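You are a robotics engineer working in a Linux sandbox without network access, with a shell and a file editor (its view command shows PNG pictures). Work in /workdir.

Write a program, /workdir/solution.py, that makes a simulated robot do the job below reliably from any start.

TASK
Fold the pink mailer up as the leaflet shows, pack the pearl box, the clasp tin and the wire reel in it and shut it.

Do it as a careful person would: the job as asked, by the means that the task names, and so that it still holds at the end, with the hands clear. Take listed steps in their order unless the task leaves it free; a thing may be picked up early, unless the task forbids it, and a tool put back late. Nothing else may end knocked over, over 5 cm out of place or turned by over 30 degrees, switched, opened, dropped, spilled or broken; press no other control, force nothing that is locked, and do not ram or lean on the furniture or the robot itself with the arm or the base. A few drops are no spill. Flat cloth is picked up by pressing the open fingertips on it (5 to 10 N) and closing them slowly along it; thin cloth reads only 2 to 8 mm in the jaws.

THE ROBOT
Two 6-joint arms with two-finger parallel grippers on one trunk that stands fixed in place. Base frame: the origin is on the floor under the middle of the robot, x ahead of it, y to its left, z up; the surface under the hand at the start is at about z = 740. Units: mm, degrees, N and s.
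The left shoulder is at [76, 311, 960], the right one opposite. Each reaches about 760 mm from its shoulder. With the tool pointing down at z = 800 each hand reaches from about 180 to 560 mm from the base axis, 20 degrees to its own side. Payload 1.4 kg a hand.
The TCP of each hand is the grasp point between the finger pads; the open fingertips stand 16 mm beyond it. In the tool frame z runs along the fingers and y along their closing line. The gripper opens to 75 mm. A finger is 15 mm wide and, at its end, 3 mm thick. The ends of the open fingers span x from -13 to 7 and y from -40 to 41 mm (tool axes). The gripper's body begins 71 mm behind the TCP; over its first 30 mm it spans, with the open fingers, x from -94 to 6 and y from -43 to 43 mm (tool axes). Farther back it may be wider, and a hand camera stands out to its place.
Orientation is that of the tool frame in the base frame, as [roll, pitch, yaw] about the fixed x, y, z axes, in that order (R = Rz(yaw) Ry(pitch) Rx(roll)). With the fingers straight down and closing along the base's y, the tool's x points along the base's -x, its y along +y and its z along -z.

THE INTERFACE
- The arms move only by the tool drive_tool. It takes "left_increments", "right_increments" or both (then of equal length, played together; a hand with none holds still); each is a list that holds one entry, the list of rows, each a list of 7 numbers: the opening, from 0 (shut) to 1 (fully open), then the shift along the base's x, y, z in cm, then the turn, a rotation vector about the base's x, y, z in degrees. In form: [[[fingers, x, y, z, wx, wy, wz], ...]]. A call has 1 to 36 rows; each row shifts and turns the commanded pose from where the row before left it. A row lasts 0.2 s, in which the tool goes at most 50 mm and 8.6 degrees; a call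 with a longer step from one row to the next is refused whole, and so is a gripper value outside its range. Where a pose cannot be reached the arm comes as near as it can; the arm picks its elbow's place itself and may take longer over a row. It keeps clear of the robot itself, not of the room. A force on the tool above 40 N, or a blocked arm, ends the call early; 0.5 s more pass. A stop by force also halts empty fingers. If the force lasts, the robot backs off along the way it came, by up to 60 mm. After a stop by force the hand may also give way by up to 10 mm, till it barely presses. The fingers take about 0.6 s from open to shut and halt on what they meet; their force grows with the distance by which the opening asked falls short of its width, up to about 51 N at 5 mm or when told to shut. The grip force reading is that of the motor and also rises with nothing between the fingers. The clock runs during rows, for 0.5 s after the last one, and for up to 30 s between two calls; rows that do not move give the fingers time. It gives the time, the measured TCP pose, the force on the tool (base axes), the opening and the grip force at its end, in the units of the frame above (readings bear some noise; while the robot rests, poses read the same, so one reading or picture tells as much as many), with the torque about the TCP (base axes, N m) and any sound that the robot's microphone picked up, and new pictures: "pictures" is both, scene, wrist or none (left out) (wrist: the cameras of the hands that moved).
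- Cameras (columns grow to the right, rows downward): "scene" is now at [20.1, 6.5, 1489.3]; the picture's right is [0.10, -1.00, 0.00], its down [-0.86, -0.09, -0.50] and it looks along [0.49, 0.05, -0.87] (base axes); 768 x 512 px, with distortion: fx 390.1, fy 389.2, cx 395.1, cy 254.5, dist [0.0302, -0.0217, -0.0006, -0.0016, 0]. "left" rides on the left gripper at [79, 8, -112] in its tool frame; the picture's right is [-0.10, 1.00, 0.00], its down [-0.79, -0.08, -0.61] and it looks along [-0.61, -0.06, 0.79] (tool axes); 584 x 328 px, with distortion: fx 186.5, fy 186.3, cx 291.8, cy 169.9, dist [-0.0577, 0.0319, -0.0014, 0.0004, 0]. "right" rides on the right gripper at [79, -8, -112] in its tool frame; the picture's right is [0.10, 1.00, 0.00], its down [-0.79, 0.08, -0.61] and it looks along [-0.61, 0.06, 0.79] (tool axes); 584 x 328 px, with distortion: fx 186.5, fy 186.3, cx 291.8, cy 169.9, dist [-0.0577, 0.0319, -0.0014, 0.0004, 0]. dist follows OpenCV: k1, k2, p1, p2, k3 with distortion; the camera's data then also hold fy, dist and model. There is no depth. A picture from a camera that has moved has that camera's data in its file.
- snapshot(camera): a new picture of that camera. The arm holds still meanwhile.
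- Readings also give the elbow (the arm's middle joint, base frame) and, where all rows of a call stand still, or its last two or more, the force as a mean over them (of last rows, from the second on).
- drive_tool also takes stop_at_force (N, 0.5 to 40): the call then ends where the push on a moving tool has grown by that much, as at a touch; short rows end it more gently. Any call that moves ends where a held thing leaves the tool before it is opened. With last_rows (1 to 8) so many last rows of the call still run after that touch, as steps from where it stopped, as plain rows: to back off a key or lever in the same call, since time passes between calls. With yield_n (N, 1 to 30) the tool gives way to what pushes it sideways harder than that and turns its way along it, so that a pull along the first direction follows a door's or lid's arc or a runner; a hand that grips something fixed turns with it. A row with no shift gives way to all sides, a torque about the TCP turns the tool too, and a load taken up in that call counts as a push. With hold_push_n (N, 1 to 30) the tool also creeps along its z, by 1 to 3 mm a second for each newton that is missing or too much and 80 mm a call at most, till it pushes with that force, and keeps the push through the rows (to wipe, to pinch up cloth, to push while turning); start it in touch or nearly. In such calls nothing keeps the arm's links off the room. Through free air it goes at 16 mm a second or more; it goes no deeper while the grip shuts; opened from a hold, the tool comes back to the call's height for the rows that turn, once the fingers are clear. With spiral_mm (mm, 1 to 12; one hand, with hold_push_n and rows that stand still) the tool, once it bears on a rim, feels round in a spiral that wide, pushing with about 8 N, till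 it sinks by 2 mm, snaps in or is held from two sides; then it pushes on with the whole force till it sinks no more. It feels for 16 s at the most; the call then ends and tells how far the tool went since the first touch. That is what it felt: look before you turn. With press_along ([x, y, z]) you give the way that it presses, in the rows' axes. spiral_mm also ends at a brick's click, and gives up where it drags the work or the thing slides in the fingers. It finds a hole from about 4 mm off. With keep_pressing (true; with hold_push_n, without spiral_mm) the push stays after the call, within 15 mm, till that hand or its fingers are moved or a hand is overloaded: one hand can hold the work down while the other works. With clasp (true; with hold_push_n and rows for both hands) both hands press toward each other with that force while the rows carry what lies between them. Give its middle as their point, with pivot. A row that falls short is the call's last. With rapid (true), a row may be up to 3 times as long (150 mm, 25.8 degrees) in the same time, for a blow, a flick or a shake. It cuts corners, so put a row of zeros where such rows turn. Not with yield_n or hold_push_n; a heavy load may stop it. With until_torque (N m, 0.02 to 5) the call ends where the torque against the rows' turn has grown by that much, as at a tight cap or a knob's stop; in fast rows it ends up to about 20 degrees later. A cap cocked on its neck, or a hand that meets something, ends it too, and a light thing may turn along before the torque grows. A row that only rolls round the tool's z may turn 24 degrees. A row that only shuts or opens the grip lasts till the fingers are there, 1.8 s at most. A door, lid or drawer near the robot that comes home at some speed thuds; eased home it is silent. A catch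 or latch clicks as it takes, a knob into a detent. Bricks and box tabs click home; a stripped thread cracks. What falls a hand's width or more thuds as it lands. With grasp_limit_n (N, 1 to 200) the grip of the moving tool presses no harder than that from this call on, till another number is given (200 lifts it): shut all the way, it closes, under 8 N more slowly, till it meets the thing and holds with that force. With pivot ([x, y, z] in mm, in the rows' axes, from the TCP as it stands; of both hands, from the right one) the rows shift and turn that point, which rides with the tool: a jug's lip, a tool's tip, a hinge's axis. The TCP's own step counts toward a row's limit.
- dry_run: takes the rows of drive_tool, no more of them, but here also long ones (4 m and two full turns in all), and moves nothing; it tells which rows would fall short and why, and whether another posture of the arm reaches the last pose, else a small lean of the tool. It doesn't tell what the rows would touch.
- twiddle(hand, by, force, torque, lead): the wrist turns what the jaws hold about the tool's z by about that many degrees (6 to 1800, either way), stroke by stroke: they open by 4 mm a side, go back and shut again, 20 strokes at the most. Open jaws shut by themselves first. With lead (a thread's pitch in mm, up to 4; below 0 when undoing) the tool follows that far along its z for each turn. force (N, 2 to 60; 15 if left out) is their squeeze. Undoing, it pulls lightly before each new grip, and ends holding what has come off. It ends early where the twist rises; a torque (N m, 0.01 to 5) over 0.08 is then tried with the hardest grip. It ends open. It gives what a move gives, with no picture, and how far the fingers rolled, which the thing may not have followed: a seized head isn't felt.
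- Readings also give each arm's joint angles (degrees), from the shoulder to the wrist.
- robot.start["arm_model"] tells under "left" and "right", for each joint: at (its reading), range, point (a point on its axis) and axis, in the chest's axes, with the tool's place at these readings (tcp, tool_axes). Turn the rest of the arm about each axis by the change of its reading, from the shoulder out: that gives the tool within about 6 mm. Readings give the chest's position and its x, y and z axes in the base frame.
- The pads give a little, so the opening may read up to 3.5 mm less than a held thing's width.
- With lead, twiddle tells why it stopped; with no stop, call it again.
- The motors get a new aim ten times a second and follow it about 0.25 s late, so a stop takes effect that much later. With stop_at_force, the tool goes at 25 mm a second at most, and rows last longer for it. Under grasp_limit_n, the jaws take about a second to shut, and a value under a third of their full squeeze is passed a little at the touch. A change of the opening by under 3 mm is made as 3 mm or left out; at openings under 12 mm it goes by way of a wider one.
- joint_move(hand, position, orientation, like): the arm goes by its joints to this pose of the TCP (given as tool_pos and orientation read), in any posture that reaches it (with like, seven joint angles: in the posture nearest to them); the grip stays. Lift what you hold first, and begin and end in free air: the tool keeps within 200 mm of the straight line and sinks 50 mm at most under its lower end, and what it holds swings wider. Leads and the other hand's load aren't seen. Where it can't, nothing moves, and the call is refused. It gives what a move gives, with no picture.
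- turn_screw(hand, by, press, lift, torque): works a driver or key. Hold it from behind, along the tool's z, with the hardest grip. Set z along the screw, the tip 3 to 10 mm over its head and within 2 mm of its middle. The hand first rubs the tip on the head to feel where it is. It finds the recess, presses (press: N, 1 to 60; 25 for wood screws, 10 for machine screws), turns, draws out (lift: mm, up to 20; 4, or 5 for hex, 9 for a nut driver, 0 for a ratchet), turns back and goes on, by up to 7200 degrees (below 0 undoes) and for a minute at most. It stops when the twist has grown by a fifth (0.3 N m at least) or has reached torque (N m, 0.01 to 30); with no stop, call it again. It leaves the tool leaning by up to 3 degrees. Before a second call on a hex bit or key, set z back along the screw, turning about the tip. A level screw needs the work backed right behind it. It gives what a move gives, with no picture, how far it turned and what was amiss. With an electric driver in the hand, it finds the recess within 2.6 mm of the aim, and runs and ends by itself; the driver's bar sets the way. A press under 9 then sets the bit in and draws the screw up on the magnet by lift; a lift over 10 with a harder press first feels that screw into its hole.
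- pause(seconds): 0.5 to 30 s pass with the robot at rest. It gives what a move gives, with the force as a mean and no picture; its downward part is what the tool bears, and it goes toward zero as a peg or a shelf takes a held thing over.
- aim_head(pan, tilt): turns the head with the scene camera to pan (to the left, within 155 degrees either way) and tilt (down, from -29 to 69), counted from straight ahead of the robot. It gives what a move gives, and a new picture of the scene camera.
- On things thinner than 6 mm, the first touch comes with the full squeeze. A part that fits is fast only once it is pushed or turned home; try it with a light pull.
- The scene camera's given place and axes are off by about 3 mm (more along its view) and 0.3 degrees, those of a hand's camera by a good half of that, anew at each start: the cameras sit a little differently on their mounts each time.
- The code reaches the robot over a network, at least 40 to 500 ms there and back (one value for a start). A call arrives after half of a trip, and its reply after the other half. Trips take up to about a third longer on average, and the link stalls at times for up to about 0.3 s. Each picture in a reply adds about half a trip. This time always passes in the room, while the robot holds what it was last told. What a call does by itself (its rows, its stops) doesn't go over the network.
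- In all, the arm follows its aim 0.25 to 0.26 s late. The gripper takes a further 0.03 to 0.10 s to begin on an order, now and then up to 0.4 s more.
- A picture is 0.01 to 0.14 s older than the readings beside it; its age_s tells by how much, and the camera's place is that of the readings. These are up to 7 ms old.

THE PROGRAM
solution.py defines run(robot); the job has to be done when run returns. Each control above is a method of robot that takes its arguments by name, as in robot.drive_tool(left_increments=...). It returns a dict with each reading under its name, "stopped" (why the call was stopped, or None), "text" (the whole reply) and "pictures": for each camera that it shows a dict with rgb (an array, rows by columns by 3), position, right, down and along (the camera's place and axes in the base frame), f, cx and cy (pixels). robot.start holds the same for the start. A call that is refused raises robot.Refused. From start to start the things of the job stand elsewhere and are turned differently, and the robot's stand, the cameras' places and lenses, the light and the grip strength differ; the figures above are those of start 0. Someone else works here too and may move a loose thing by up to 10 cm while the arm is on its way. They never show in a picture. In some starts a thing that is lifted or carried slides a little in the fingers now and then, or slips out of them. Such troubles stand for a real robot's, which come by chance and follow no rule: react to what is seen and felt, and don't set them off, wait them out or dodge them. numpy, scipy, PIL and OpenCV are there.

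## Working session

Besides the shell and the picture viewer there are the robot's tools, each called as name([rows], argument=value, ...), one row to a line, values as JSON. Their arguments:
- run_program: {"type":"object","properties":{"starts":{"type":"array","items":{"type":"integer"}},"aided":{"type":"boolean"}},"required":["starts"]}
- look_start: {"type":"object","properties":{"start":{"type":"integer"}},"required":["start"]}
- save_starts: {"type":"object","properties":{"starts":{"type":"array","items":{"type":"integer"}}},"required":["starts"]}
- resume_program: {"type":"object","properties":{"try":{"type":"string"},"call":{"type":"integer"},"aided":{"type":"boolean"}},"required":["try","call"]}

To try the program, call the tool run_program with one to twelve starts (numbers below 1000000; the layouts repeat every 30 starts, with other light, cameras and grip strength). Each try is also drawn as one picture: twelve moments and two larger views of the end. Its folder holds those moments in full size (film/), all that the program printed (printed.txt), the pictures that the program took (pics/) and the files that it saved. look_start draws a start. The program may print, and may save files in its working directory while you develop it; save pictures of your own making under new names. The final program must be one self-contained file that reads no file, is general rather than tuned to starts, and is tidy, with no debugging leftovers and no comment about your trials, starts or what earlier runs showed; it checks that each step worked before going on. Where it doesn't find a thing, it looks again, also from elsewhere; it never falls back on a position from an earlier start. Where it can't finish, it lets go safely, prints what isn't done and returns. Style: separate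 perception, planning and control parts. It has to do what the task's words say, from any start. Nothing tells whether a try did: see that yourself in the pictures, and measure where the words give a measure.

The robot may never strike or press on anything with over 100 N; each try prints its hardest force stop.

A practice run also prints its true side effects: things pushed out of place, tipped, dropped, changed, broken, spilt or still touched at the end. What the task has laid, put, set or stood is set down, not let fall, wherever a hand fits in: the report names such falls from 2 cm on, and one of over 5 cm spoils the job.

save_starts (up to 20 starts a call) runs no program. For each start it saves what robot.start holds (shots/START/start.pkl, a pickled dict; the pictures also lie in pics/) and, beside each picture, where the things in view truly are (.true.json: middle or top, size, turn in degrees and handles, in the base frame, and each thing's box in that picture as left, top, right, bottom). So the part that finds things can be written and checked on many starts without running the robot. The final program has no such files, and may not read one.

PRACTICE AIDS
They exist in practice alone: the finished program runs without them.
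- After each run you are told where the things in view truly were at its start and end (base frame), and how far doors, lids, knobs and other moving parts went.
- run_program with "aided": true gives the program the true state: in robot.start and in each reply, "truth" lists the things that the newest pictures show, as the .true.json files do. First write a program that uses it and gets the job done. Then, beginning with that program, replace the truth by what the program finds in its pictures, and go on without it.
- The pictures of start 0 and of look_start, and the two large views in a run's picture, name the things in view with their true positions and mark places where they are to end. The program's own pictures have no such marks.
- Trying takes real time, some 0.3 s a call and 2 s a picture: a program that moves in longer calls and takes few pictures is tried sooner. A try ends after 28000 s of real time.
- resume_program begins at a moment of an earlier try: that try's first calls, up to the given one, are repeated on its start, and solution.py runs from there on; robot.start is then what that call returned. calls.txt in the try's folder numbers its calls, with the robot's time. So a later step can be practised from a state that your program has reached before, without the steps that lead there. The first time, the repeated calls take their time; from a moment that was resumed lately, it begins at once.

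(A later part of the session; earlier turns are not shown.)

```bash
cd /workdir && cat src/g_job.py
```

```text
# ======================================================================================
# The job
# ======================================================================================

class Job:
    """The steps of the job. Each is checked with the cameras and repeated if it has not worked."""

    def __init__(self, robot):
        self.robot = robot
        self.motion = Motion(robot)
        self.hands = Hands(self.motion)
        self.eyes = Eyes(robot, self.motion.hands)
        self.packers = {}

    def steps(self):
        return [("finding the mailer and the three things", self.survey),
                ("clearing the space for the blank", self.clear_space),
                ("laying the blank square", self.lay_square),
                ("lifting the flaps off the table", self.lift_flaps),
                ("folding the back wall up", self.fold_back_wall),
                ("folding the front wall up", self.fold_front_wall),
                ("folding the four ears in", self.fold_ears),
                ("rolling and locking the left side wall", lambda: self.lock_side(LEFT)),
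                ("rolling and locking the right side wall", lambda: self.lock_side(RIGHT)),
                ("packing the three things", self.pack),
                ("shutting the lid", self.shut)]

    # ---- Looking and checking -------------------------------------------------------

    @property
    def mailer(self):
        return self.eyes.mailer

    @property
    def angles(self):
        return self.eyes.mailer.angles

    def look(self, expected=None, cameras=SIDES):
        self.eyes.look(expected, cameras)
        self.hands.frame = self.mailer.frame

    def confirm(self):
        """With a hand about to touch the mailer: makes sure that it has not been moved meanwhile."""
        if self.eyes.mailer_has_moved():
            raise Setback("the mailer has been moved")

    def attempt(self, action, expected, cameras=SIDES):
        """Tries an action, and looks at the creases that it should have changed."""
        try:
            action()
        except Setback:
            self.hands.withdraw()
        self.look(expected, cameras)

    def work(self, action, expected, done, trouble, well=lambda: True, cameras=SIDES, tries=3):
        """Repeats an action till it is well done."""
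        for _ in range(tries):
            self.attempt(action, expected, cameras)
            if done() and well():
                return
        if not done():
            raise Failure(trouble)

    def unchanged(self, *creases):
        return {name: self.angles[name] for name in creases}

    def survey(self):
        self.eyes.turn_head()
        for place in (clear_of_table, gate, clear_of_table):
            self.hands.rest(place)
            if self.eyes.survey():
                break
        else:
            raise Failure("the flat mailer is not to be seen")
        self.calibrate(FIRST_VIEWS)
        self.find(self.eyes.items)

    def calibrate(self, views):
        """Shows the blank to the hand cameras from several sides, to learn how the arms truly stand."""
        for _ in range(3):
            sightings = []
            for view in views:
                with suppress(Setback):
                    self.motion.travel({side: viewpoint(side, view) for side in SIDES}, rest=2, pictures="wrist")
                    sightings += [self.eyes.mailer_sight(side, self.motion.reply) for side in SIDES]
            self.hands.rest(clear_of_table)
            before = self.mailer.frame
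            self.look()
            if apart(before, self.mailer.frame) < 3:
                self.eyes.calibrate([self.eyes.mailer_sight(Eyes.SCENE)] + sightings)
                self.hands.frame = self.mailer.frame
                return
        raise Failure("the blank does not lie still")

    def find(self, items):
        """Looks for the items with one camera after another, and from other places, till all are seen."""
        for place, pan in ((clear_of_table, 0), (gate, 0), (clear_of_table, 25), (gate, -25)):
            self.hands.rest(place)
            if pan:
                self.eyes.turn_head(pan)
            for camera in (Eyes.SCENE,) + SIDES:
                items = items and self.eyes.spot(camera, items)
            if pan:
                self.eyes.turn_head()
            if not items:
                return
        raise Failure("not to be seen: " + ", ".join(item.name for item in items))

    # ---- Moving the items -----------------------------------------------------------

    def pick(self, side, item, planner):
        """Takes an item off the table, after one more look at it from just above."""
        grasp = planner(self.motion[side].model, item)
        if grasp is None:
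            raise Setback("the item is out of reach")
        goal = Goal(grasp.pose, OPEN_GAP)
        self.motion.travel({side: goal.shifted(z=70)})
        for _ in range(3):
            before = item.pose.p
            unseen = self.eyes.spot(side, [item]) and self.eyes.spot(Eyes.SCENE, [item])
            if unseen or np.linalg.norm(item.pose.p - before) > 30:
                raise Setback("the item has been moved")
            goal = goal.shifted(*item.pose.p - before)
            if np.linalg.norm(item.pose.p - before) < 10:
                break
            self.motion.move({side: [goal.shifted(z=70)]})
        self.motion.move({side: [goal.shifted(z=22)]})
        self.motion.land(side, goal)
        self.motion.set_gap({side: 0}, limit=30)
        self.motion.move({side: [goal.opened(0).shifted(z=45)]})
        self.check_grip(side, item)

    def holds(self, side, item):
        return abs(self.motion[side].gap - item.width + 2) < 6

    def check_grip(self, side, item):
        if not self.holds(side, item):
            raise Setback("the item is not in the jaws")

    def set_down(self, side, item, spot):
        """Sets the held item on the table, pointing away from the arm's foot."""
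        hand = self.motion[side]
        heading = heading_from(hand.model, spot)
        elevation = np.degrees(np.arcsin(-hand.goal.pose.R[2, 2]))
        goal = Goal(around_item(spot, pointing(heading, elevation), TABLE_Z))
        self.motion.travel({side: goal.shifted(z=45)})
        self.check_grip(side, item)
        self.motion.move({side: [goal.shifted(z=16)]})
        self.motion.land(side, goal.shifted(z=1))
        self.motion.set_gap({side: OPEN_GAP})
        self.motion.move({side: [goal.opened(OPEN_GAP).shifted(z=70)]})
        item.pose = on_table(*spot[:2], heading)

    def break_off(self, side, item):
        """After a setback with an item: puts it back if it is still held, and looks for it."""
        with suppress(Setback):
            self.motion.move({side: [Goal(self.motion[side].tip, self.motion[side].goal.gap).shifted(z=50)]})
            if self.holds(side, item):
                self.set_down(side, item, item.pose.p)
        self.find([item])

    def park(self, item, area):
        """Sees to it that an item lies outside the area, and so that it can be taken for packing."""
        side = self.packers[item.name]
        model, others = self.motion[side].model, [other for other in self.eyes.items if other is not item]
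        for _ in range(6):
            grasp = plan_packing_grasp(model, item)
            if room_from(area, item.pose.p) > 35 and grasp and grasp.cost < 25:
                return
            spot = plan_parking(model, item, others, area, self.eyes.table)
            if spot is None:
                break
            try:
                self.pick(side, item, plan_grasp)
                self.set_down(side, item, spot)
                self.find([item])
            except Setback:
                self.break_off(side, item)
        raise Failure(f"the {item.name} cannot be moved out of the way")

    def clear_space(self):
        self.packers = packing_hands(self.eyes.items)
        for item in self.eyes.items:
            self.park(item, working_area(self.mailer, self.eyes.table))

    def is_packed(self, item):
        x, y, _ = self.mailer.frame.inverse().apply(item.pose.p)
        return abs(x) < HALF_WIDTH - 15 and abs(y) < HALF_DEPTH - 10

    def put_in(self, side, item):
        way = packing_way(side, item)
        self.hands.travel({side: way[0]})
        self.check_grip(side, item)
        self.confirm()
        self.hands.move(side, way[1:-1], speed=90)
        self.motion.land(side, way[-1].seen_from(self.mailer.frame))
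        self.check_grip(side, item)
        gap = self.motion[side].gap + 9
        self.motion.set_gap({side: gap})
        item.pose = on_table(*self.mailer.frame.apply(way[-1].pose.p)[:2], yaw_of(self.mailer.frame) + 90)
        self.hands.move(side, [goal.opened(gap) for goal in way[-3:0:-1]])
        self.hands.rest(gate)
        self.eyes.spot(Eyes.SCENE, [item])

    def pack(self):
        for item in self.eyes.items:
            side = self.packers[item.name]
            for _ in range(6):
                if self.is_packed(item):
                    break
                try:
                    if plan_packing_grasp(self.motion[side].model, item) is None:
                        self.park(item, working_area(self.mailer, self.eyes.table))
                    self.pick(side, item, plan_packing_grasp)
                    self.put_in(side, item)
                except Setback:
                    self.break_off(side, item)
                    self.hands.rest(gate)
                    self.look()
            if not self.is_packed(item):
                raise Failure(f"the {item.name} is not in the box")

    # ---- Moving the mailer ----------------------------------------------------------

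    def slide(self, place, tolerance=12):
        """Drags the mailer by two flat panels till it lies at the place."""
        models = {side: self.motion[side].model for side in SIDES}
        for _ in range(12):
            target = short_of_leaflet(self.mailer, place, self.eyes.table)
            if apart(self.mailer.frame, target) < tolerance:
                return
            tracks = plan_slide(models, self.mailer, target, self.eyes.table)
            if tracks is None:
                break
            try:
                self.drag(tracks)
            except Setback:
                self.hands.withdraw()
            self.hands.rest(clear_of_table)
            self.look()
        raise Failure("the mailer cannot be slid into place")

    def drag(self, tracks):
        starts = {side: Goal(poses[0]) for side, poses in tracks.items()}
        self.motion.travel({side: start.shifted(z=70) for side, start in starts.items()})
        self.confirm()
        self.motion.move({side: [start.shifted(z=6)] for side, start in starts.items()})
        self.motion.settle(*SIDES, tolerance=2)
        self.motion.move({side: dragging(poses) for side, poses in tracks.items()}, speed=70, keep_trim=True)
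        ends = {side: Goal(Pose(self.motion[side].tip.p, start.pose.R)) for side, start in starts.items()}
        self.motion.move({side: [end.pushing(-5 * EZ), end.shifted(z=5), end.shifted(z=70)]
                          for side, end in ends.items()}, speed=80)

    def bring_to(self, place, tolerance=16):
        """Brings the mailer back to a place, by its front wall if that stands."""
        if self.angles["front wall"] < 70:
            self.slide(place, tolerance)
        elif apart(self.mailer.frame, place) > tolerance:
            self.take_front_wall(LEFT if self.mailer.frame.p[1] > place.p[1] else RIGHT, place)
            self.hands.let_go()
            self.hands.rest(gate)
            self.look()

    def lay_square(self):
        self.slide(square_place(self.eyes.table))
        self.calibrate(CLOSE_VIEWS)

    def hold_down(self, hold):
        self.hands.travel({hold.side: hold.way[0]})
        self.confirm()
        self.hands.press_down(hold)

    def finish(self, side):
        """Takes the working hand away, and then the holding one."""
        self.hands.rest(gate, [side])
        self.hands.let_go()
        self.hands.rest(gate)

    # ---- Folding --------------------------------------------------------------------

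    def lift_flaps(self):
        self.lift_flap(FRONT_PINCH, square_place(self.eyes.table), 18, 18)
        for pinch in HEM_PINCHES:
            self.lift_flap(pinch, square_place(self.eyes.table), 30)

    def lift_flap(self, pinch, place, tolerance, enough=16):
        def action():
            self.slide(place, tolerance)
            self.pinch_up(pinch)

        self.work(action, {pinch.name: enough + 2}, lambda: self.angles[pinch.name] > 12, f"the {pinch.name} stays flat",
                  lambda: self.angles[pinch.name] > enough, cameras=[pinch.side], tries=8)

    def pinch_up(self, pinch):
        side, hand = pinch.side, self.motion[pinch.side]
        self.hands.rest(clear_of_table, [OTHER[side]])
        self.hands.travel({side: pinch.start().shifted(z=60)})
        self.confirm()
        landed = self.seat_pinch(pinch)
        width = hand.gap + 2
        with suppress(Setback):
            self.hands.move(side, [pinch.swung(landed, angle, width) for angle in pinch.SWING],
                            keep_trim=True, speed=32, rest=13)
        self.hands.move(side, pinch.release(landed, width, min(FULL_GAP, hand.gap + 12)), keep_trim=True, speed=80)

    def seat_pinch(self, pinch):
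        """Shuts the jaws on the flap's edge; their gap shows if the inner one is behind the crease."""
        side, hand = pinch.side, self.motion[pinch.side]
        length = pinch.panel.length * cos(self.angles[pinch.name])
        inward = 0.7 * (pinch.panel.length - length)
        for tries_left in (2, 1, 0):
            start = pinch.start(inward)
            self.hands.move(side, [start.shifted(z=10)])
            self.motion.settle(side)
            self.hands.bear_on(side, pinch.landed(start))
            landed = self.hands.tip(side)
            shut = pinch.swung(landed, 0, pinch.span, share=0.8)
            self.hands.move(side, [replace(shut, gap=gap) for gap in np.linspace(pinch.gap, shut.gap, 9)],
                            keep_trim=True, rest=3, grasp_limit_n=pinch.SQUEEZE)
            behind = hand.gap + 1.5 - length
            if not (-4 < behind < 2.5 and tries_left):
                return landed
            self.hands.move(side, [Goal(landed, pinch.gap)], keep_trim=True, rest=3)
            inward += min(4, pinch.BEHIND - behind)

    def fold_back_wall(self):
        self.work(self.lift_back_wall, {"back wall": 52, "lid": 3, "right lid wing": 0},
                  lambda: self.angles["back wall"] > 38, "the back wall does not rise")
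        expected = {"back wall": 86, "lid": 0, "left back ear": -9, "right back ear": -9}
        tops = iter((151, 154, 157))
        self.work(lambda: self.tip_back_wall(next(tops)), {**expected, **self.unchanged("right lid wing", "front wall")},
                  lambda: self.angles["back wall"] > 76, "the back wall does not stay up",
< truncated lines 333-365 >
..., 5)], speed=60)
        self.hands.push_harder(RIGHT, back_wall_under, top)
        self.motion.wait(6)
        self.hands.move(RIGHT, [behind_back_wall(angle, 88) for angle in (135, 120, 105, 90)]
                        + way_behind_back_wall(86)[::-1], speed=80)
        self.finish(RIGHT)

    def fold_front_wall(self):
        self.work(self.lift_front_wall, {"front wall": 42, **self.unchanged("back wall", "lid")},
                  lambda: self.angles["front wall"] > 30, "the front wall does not rise", tries=4)
        expected = {"front wall": 86, "left front ear": -14, "right front ear": -14}
        self.work(self.tip_front_wall, {**expected, **self.unchanged("back wall", "lid")},
                  lambda: self.angles["front wall"] > 72, "the front wall does not stay up",
                  lambda: self.angles["front wall"] > 84)

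    def lift_front_wall(self, top=72):
        """Raises the front wall by its edge, far enough for a fingertip to get under it."""
        self.bring_to(WORK_PLACE)
        self.hold_down(FRONT_HOLD)
        rest = self.angles["front wall"]
        start = on_front_edge(max(12, rest - 3), rest).shifted(y=-18)
        self.hands.approach(RIGHT, [start.shifted(z=70), start], 1.5)
        for angle in np.linspace(rest, top, 6):
            self.hands.push([on_front_edge(angle, rest)], speed=50, keep_trim=True)
            self.motion.settle(RIGHT, tolerance=3, tries=2, ignore=self.hands.frame.R @ vec(0, -cos(angle), sin(angle)))
        self.motion.wait(3)
        end = on_front_edge(top - 20, rest)
        self.hands.push([end, end.shifted(0, -22, -4), end.shifted(20, -25, 60)], speed=80)
        self.finish(RIGHT)

    def tip_front_wall(self, top=151):
        """Bends the front wall far inward, from where it springs back upright."""
        self.bring_to(WORK_PLACE)
        self.hold_down(FRONT_HOLD)
        rest = self.angles["front wall"]
        arc = [under_front_wall(angle, rest) for angle in np.linspace(rest, top, 10)]
        start = arc[0].shifted(y=-26)
        self.hands.approach(RIGHT, [start.shifted(30, 5, 75), start.shifted(z=25), start])
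        self.hands.push(arc, speed=60)
        self.motion.settle(RIGHT)
        self.motion.wait(6)
        end = under_front_wall(80, 90)
        self.hands.push([under_front_wall(angle, 88) for angle in (135, 120, 105, 90)]
                        + [end.shifted(y=-15), end.shifted(40, -15, 60)], speed=80)
        self.finish(RIGHT)

    def open_ears(self, side):
        return [end for end in (BACK, FRONT) if self.angles[f"{side} {end} ear"] < 72]

    def fold_ears(self):
        for side in SIDES:
            expected = {f"{side} {end} ear": 86 for end in (BACK, FRONT)}
            self.work(lambda: self.turn_ears_in(side), {**expected, **self.unchanged("back wall", "front wall", "lid")},
                      lambda: not self.open_ears(side), f"the {side} ears do not stay in")

    def turn_ears_in(self, side, top=152):
        self.bring_to(EAR_PLACE, 14)
        self.hold_down(SIDE_HOLDS[OTHER[side]])
        for end in (BACK, FRONT) if BACK in self.open_ears(side) else (FRONT,):
            wall = self.angles[end + " wall"]
            done = behind_ear(side, end, wall, 70, 90)
            self.hands.approach(side, way_behind_ear(side, end, wall, min(0, self.angles[f"{side} {end} ear"])))
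            self.hands.push([behind_ear(side, end, wall, angle) for angle in (0, 20, 45, 70, 90, 110, 130, 140, top)],
                            speed=60)
            self.motion.settle(side, ignore=EZ)
            self.motion.wait(4)
            self.hands.push([behind_ear(side, end, wall, angle, 90) for angle in (130, 110, 90)]
                            + [done, done.shifted(SIGN[side] * 70, -20, 50)], speed=80)
        self.finish(side)

    def side_stands(self, side):
        outer, top, inner = (self.angles[f"{side} {name}"] for name in HEM)
        return outer > 80 and outer + top + inner > 215

    def lock_side(self, side):
        hem = {name: angle for name, angle in locked_side(side).items() if "ear" not in name}
        expected = {**hem, "back wall": 90, "front wall": 90, **self.unchanged("lid", side + " lid wing")}
        self.motion.clicks = 0
        for _ in range(4):
            self.attempt(lambda: self.roll_side(side), expected)
            if self.side_stands(side) and self.motion.clicks < TABS:
                self.attempt(lambda: self.press_side(side), expected)
            if self.side_stands(side) and self.motion.clicks >= TABS:
                self.eyes.mailer = self.mailer.folded(locked_side(side))
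                return
        raise Failure(f"the {side} side wall does not lock")

    def roll_side(self, side):
        self.bring_to(WORK_PLACE)
        self.hold_down(SIDE_HOLDS[OTHER[side]])
        outer, top, inner = (self.angles[f"{side} {name}"] for name in HEM)
        if outer < 70 and not self.side_stands(OTHER[side]):
            for end in (BACK, FRONT):
                self.right_wall(side, end)
        if self.angles[side + " lid wing"] > 8:
            self.flatten_wing(side)
        way, goals = plan_roll(side, outer, top + inner)
        self.hands.approach(side, way, 1.2)
        self.hands.move(side, goals[:1], speed=40, keep_trim=True)
        self.hands.push(goals, speed=50)
        self.motion.settle(side)
        self.motion.wait(3)
        self.snap_tabs(side)
        free = rolled(side, 30 if self.motion.clicks >= TABS else 60)
        self.hands.move(side, [free], rest=3, keep_trim=True)
        self.hands.move(side, [free.backed(75), free.backed(75).shifted(SIGN[side] * 30, 0, 25)])
        self.finish(side)

    def snap_tabs(self, side):
        """Pinches the wall flat, then drags its inner half down with a light grip till the tabs click."""
        shut = rolled(side, 0)
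        for grip in (8, 12, 6):
            self.hands.move(side, [shut.opened(gap) for gap in (26, 21, 16, 0)],
                            speed=40, keep_trim=True, rest=5, grasp_limit_n=200)
            if self.motion[side].gap < 4 * CARD and self.motion.clicks < TABS:
                self.motion.set_gap({side: 0}, limit=grip)
                self.hands.move(side, [shut.pushing(24 * vec(0, sin(20), -cos(20)))], speed=40, keep_trim=True, rest=4)
                self.hands.move(side, [shut], speed=80, keep_trim=True)
            self.motion.set_gap({side: 30}, limit=200)
            if self.motion.clicks >= TABS:
                return
            self.motion.settle(side, tolerance=2)

    def press_side(self, side):
        """Pushes down on a wall that stands with its tabs at their slots."""
        top = on_wall_top(side)
        way = [top.shifted(SIGN[side] * 60, -15, 40), top.shifted(z=8)]
        self.hands.approach(side, way, 1.2)
        self.hands.bear_on(side, on_wall_top(side, 10))
        self.motion.wait(1)
        self.hands.move(side, [top], speed=60, keep_trim=True)
        self.hands.move(side, way[::-1])
        self.hands.rest(gate)

    def right_wall(self, side, end):
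        """Nudges a wall almost upright, so that its ear lies where the side wall will close over it."""
        s, start, done = SIGN[side], righting(side, end, 60), righting(side, end, 74)
        clear, top = {BACK: ((s * 65, -15, 10), 86), FRONT: ((s * 20, -10, 60), 88)}[end]
        self.hands.approach(side, [start.shifted(*clear), start], 3)
        self.hands.push([righting(side, end, angle) for angle in (70, top - 6)], speed=50)
        self.motion.settle(side)
        self.hands.move(side, [righting(side, end, top)], speed=20, keep_trim=True)
        self.motion.settle(side)
        self.hands.push([done, done.shifted(*clear)])
        self.hands.rest(gate, [side])

    def flatten_wing(self, side):
        """Bends a wing back out of the way of the hand that rolls the side wall."""
        self.hands.travel({side: before_wing(side, 45).backed(50)})
        self.hands.move(side, [before_wing(side, angle) for angle in (45, 15, -18)], speed=60)
        self.motion.settle(side, tolerance=2)
        self.motion.wait(2)
        self.hands.move(side, [before_wing(side, 20), before_wing(side, 20).backed(70)])

    # ---- Shutting -------------------------------------------------------------------

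    def shut(self):
        wings = [side + " lid wing" for side in SIDES]
        self.look(self.unchanged("lid", "tuck", *wings))
        self.work(self.curl_tuck, {"lid": -3, "tuck": 47}, lambda: self.angles["tuck"] > 34, "the tuck stays straight")
        self.work(self.lower_wings_in, {"lid": 36, "tuck": 62, **dict.fromkeys(wings, 87)},
                  lambda: lid_lean(self.mailer) > 26 and min(self.angles[name] for name in wings) > 62,
                  "the lid's wings do not stay inside")
        self.work(self.tuck_in, {"lid": 63, "tuck": 105},
                  lambda: lid_lean(self.mailer) > 52 and self.angles["tuck"] > 85, "the tuck does not go in")
        self.work(self.press_lid, {"lid": 90, "tuck": 88}, lambda: lid_lean(self.mailer) > 85, "the lid does not stay shut")
        self.hands.rest(clear_of_table)

    def take_front_wall(self, side, place):
        """Takes the box by its front wall, slides it to the place and holds it there."""
        open_grip = front_wall_grip(side, 36)
        self.hands.travel({side: open_grip.backed(70)})
        self.confirm()
        self.hands.move(side, [open_grip])
        self.motion.settle(side)
        self.motion.set_gap({side: 0}, limit=200)
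        hold = Hold(side, front_wall_grip(side).pushing(-9 * EZ), [open_grip.backed(70), open_grip])
        self.hands.hold = hold
        self.carried_to(place)
        self.hands.move(side, [front_wall_grip(side)], speed=60)
        self.motion.settle(side)
        self.hands.move(side, [hold.goal], keep_trim=True)
        self.look()

    def carried_to(self, place):
        """Notes that the box goes to a place, and with it what it holds."""
        shift = place @ self.mailer.frame.inverse()
        for item in filter(self.is_packed, self.eyes.items):
            item.pose = shift @ item.pose
        self.eyes.mailer, self.hands.frame = self.mailer.placed(place), place

    def curl_tuck(self, top=106, lean=-25):
        """Gives the tuck a set, with the lid leaning back so that it keeps none itself."""
        self.take_front_wall(LEFT, CURLING_PLACE)
        self.hands.approach(RIGHT, way_onto_tuck(lid_lean(self.mailer), self.angles["tuck"]), 1.2)
        self.motion.set_gap({RIGHT: 0}, limit=200)
        self.hands.push([curling(lean * share, top * share, loaded=True) for share in np.linspace(0, 1, 8)[1:]], speed=70)
        self.motion.settle(RIGHT, tolerance=2)
        self.motion.wait(3)
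        way_back = [curling(*stage) for stage in ((0.8 * lean, 0.8 * top), (-10, 66), (5, 56), (12, 50), (4, 41), (3, 44))]
        self.hands.push(way_back + [way_back[-1].opened(30), way_back[-1].opened(30).backed(85)], speed=70)
        self.finish(RIGHT)

    def lower_wings_in(self, low=37):
        """Both hands fold the wings in and lower the lid by them; then one hand takes it on down."""
        self.bring_to(CURLING_PLACE, 25)
        lean, wings = lid_lean(self.mailer), {side: max(3, self.angles[side + " lid wing"]) for side in SIDES}
        starts = {side: wing_grip(side, wings[side], lean, 48) for side in SIDES}
        self.hands.travel({side: start.backed(42) for side, start in starts.items()})
        self.confirm()
        self.hands.move_both({side: [start] for side, start in starts.items()}, speed=80)
        self.motion.settle(*SIDES, tolerance=1.5)
        self.motion.set_gap(dict.fromkeys(SIDES, 0), limit=200)
        if min(self.motion[side].gap for side in SIDES) < CARD / 3:
            raise Setback("a wing is not in the jaws")
        self.motion.move({side: folding_wing(side, wings[side], lean, self.mailer.frame) for side in SIDES}, speed=70)
        self.carried_to(WORK_PLACE)
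        self.motion.settle(*SIDES, tolerance=2, tries=1)
        self.hands.move_both({side: [wing_grip(side, WING_IN, angle, down=1.5) for angle in (20, 28, low)]
                              for side in SIDES}, speed=50, rest=2)
        self.hands.move(LEFT, [wing_grip(LEFT, WING_IN, low, down=2.5)], keep_trim=True)
        self.leave_wing(RIGHT, low)
        self.look({"lid": low - 4, **self.unchanged("tuck"), "left lid wing": 90, "right lid wing": 87}, [RIGHT])
        ridge = on_ridge(lid_lean(self.mailer))
        self.hands.approach(RIGHT, [ridge.shifted(70, -10, 30), ridge.shifted(z=22), ridge.shifted(z=8)], 1.2)
        self.hands.move(RIGHT, [ridge.pushing(-3 * EZ)], speed=30, keep_trim=True)
        self.leave_wing(LEFT, low)
        self.hands.move(RIGHT, [on_ridge(angle, 3) for angle in (42, 50, 58)], speed=30, keep_trim=True, rest=15)
        self.hands.move(RIGHT, [on_ridge(56), on_ridge(50).shifted(z=4), on_ridge(38).shifted(z=25)], speed=25)
        self.hands.rest(gate)

    def leave_wing(self, side, lean):
        slack = wing_grip(side, 90, lean)
        self.hands.move(side, [slack, slack.opened(12)], rest=2)
        out = slack.opened(12).backed(28)
        self.hands.move(side, [out, out.shifted(SIGN[side] * 45, 0, 25)], speed=60)
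        self.hands.rest(gate, [side])

    def tuck_in(self):
        lean, tuck = lid_lean(self.mailer), self.angles["tuck"]
        start, hold = astride_ridge(lean, tuck, wide=True), backstop()
        self.hands.travel({LEFT: hold.way[0], RIGHT: start.shifted(85, -10, 40)})
        self.confirm()
        self.hands.move_both({LEFT: hold.way[1:], RIGHT: [start.shifted(z=35), start.shifted(z=8)]})
        self.motion.settle(*SIDES)
        self.hands.hold = hold
        for stage in tucking(lean, tuck):
            self.hands.push([stage], speed=30, keep_trim=True)
            if stage.gap < 66:
                self.motion.settle(RIGHT, tolerance=4, tries=1)
        self.hands.push([off_tuck(72, 4.5)], speed=40, keep_trim=True, rest=12)
        self.hands.move(RIGHT, [off_tuck(64), off_tuck(64).shifted(z=70)], speed=50)
        self.finish(RIGHT)

    def press_lid(self):
        start = on_lid(lid_lean(self.mailer))
        self.hands.approach(RIGHT, [start.shifted(60, -10, 45), start.shifted(z=35), start.shifted(z=8)])
        self.hands.move(RIGHT, [on_lid(*stage) for stage in ((max(lid_lean(self.mailer), 72), 2), (82, 3), (92, 6), (92, 12))],
                        speed=30, keep_trim=True, rest=20)
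        self.hands.move(RIGHT, [on_lid(92), on_lid(90).shifted(z=50)], speed=30)
        self.hands.rest(gate)


def run(robot):
    job = Job(robot)
    steps = job.steps()
    for index, (_, step) in enumerate(steps):
        try:
            step()
        except (Failure, Setback, robot.Refused) as trouble:
            with suppress(robot.Refused):
                job.hands.withdraw()
            print(f"Stopped: {trouble}. Not done: " + "; ".join(name for name, _ in steps[index:]) + ".")
            return
    print("The mailer is folded, packed and shut.")
```

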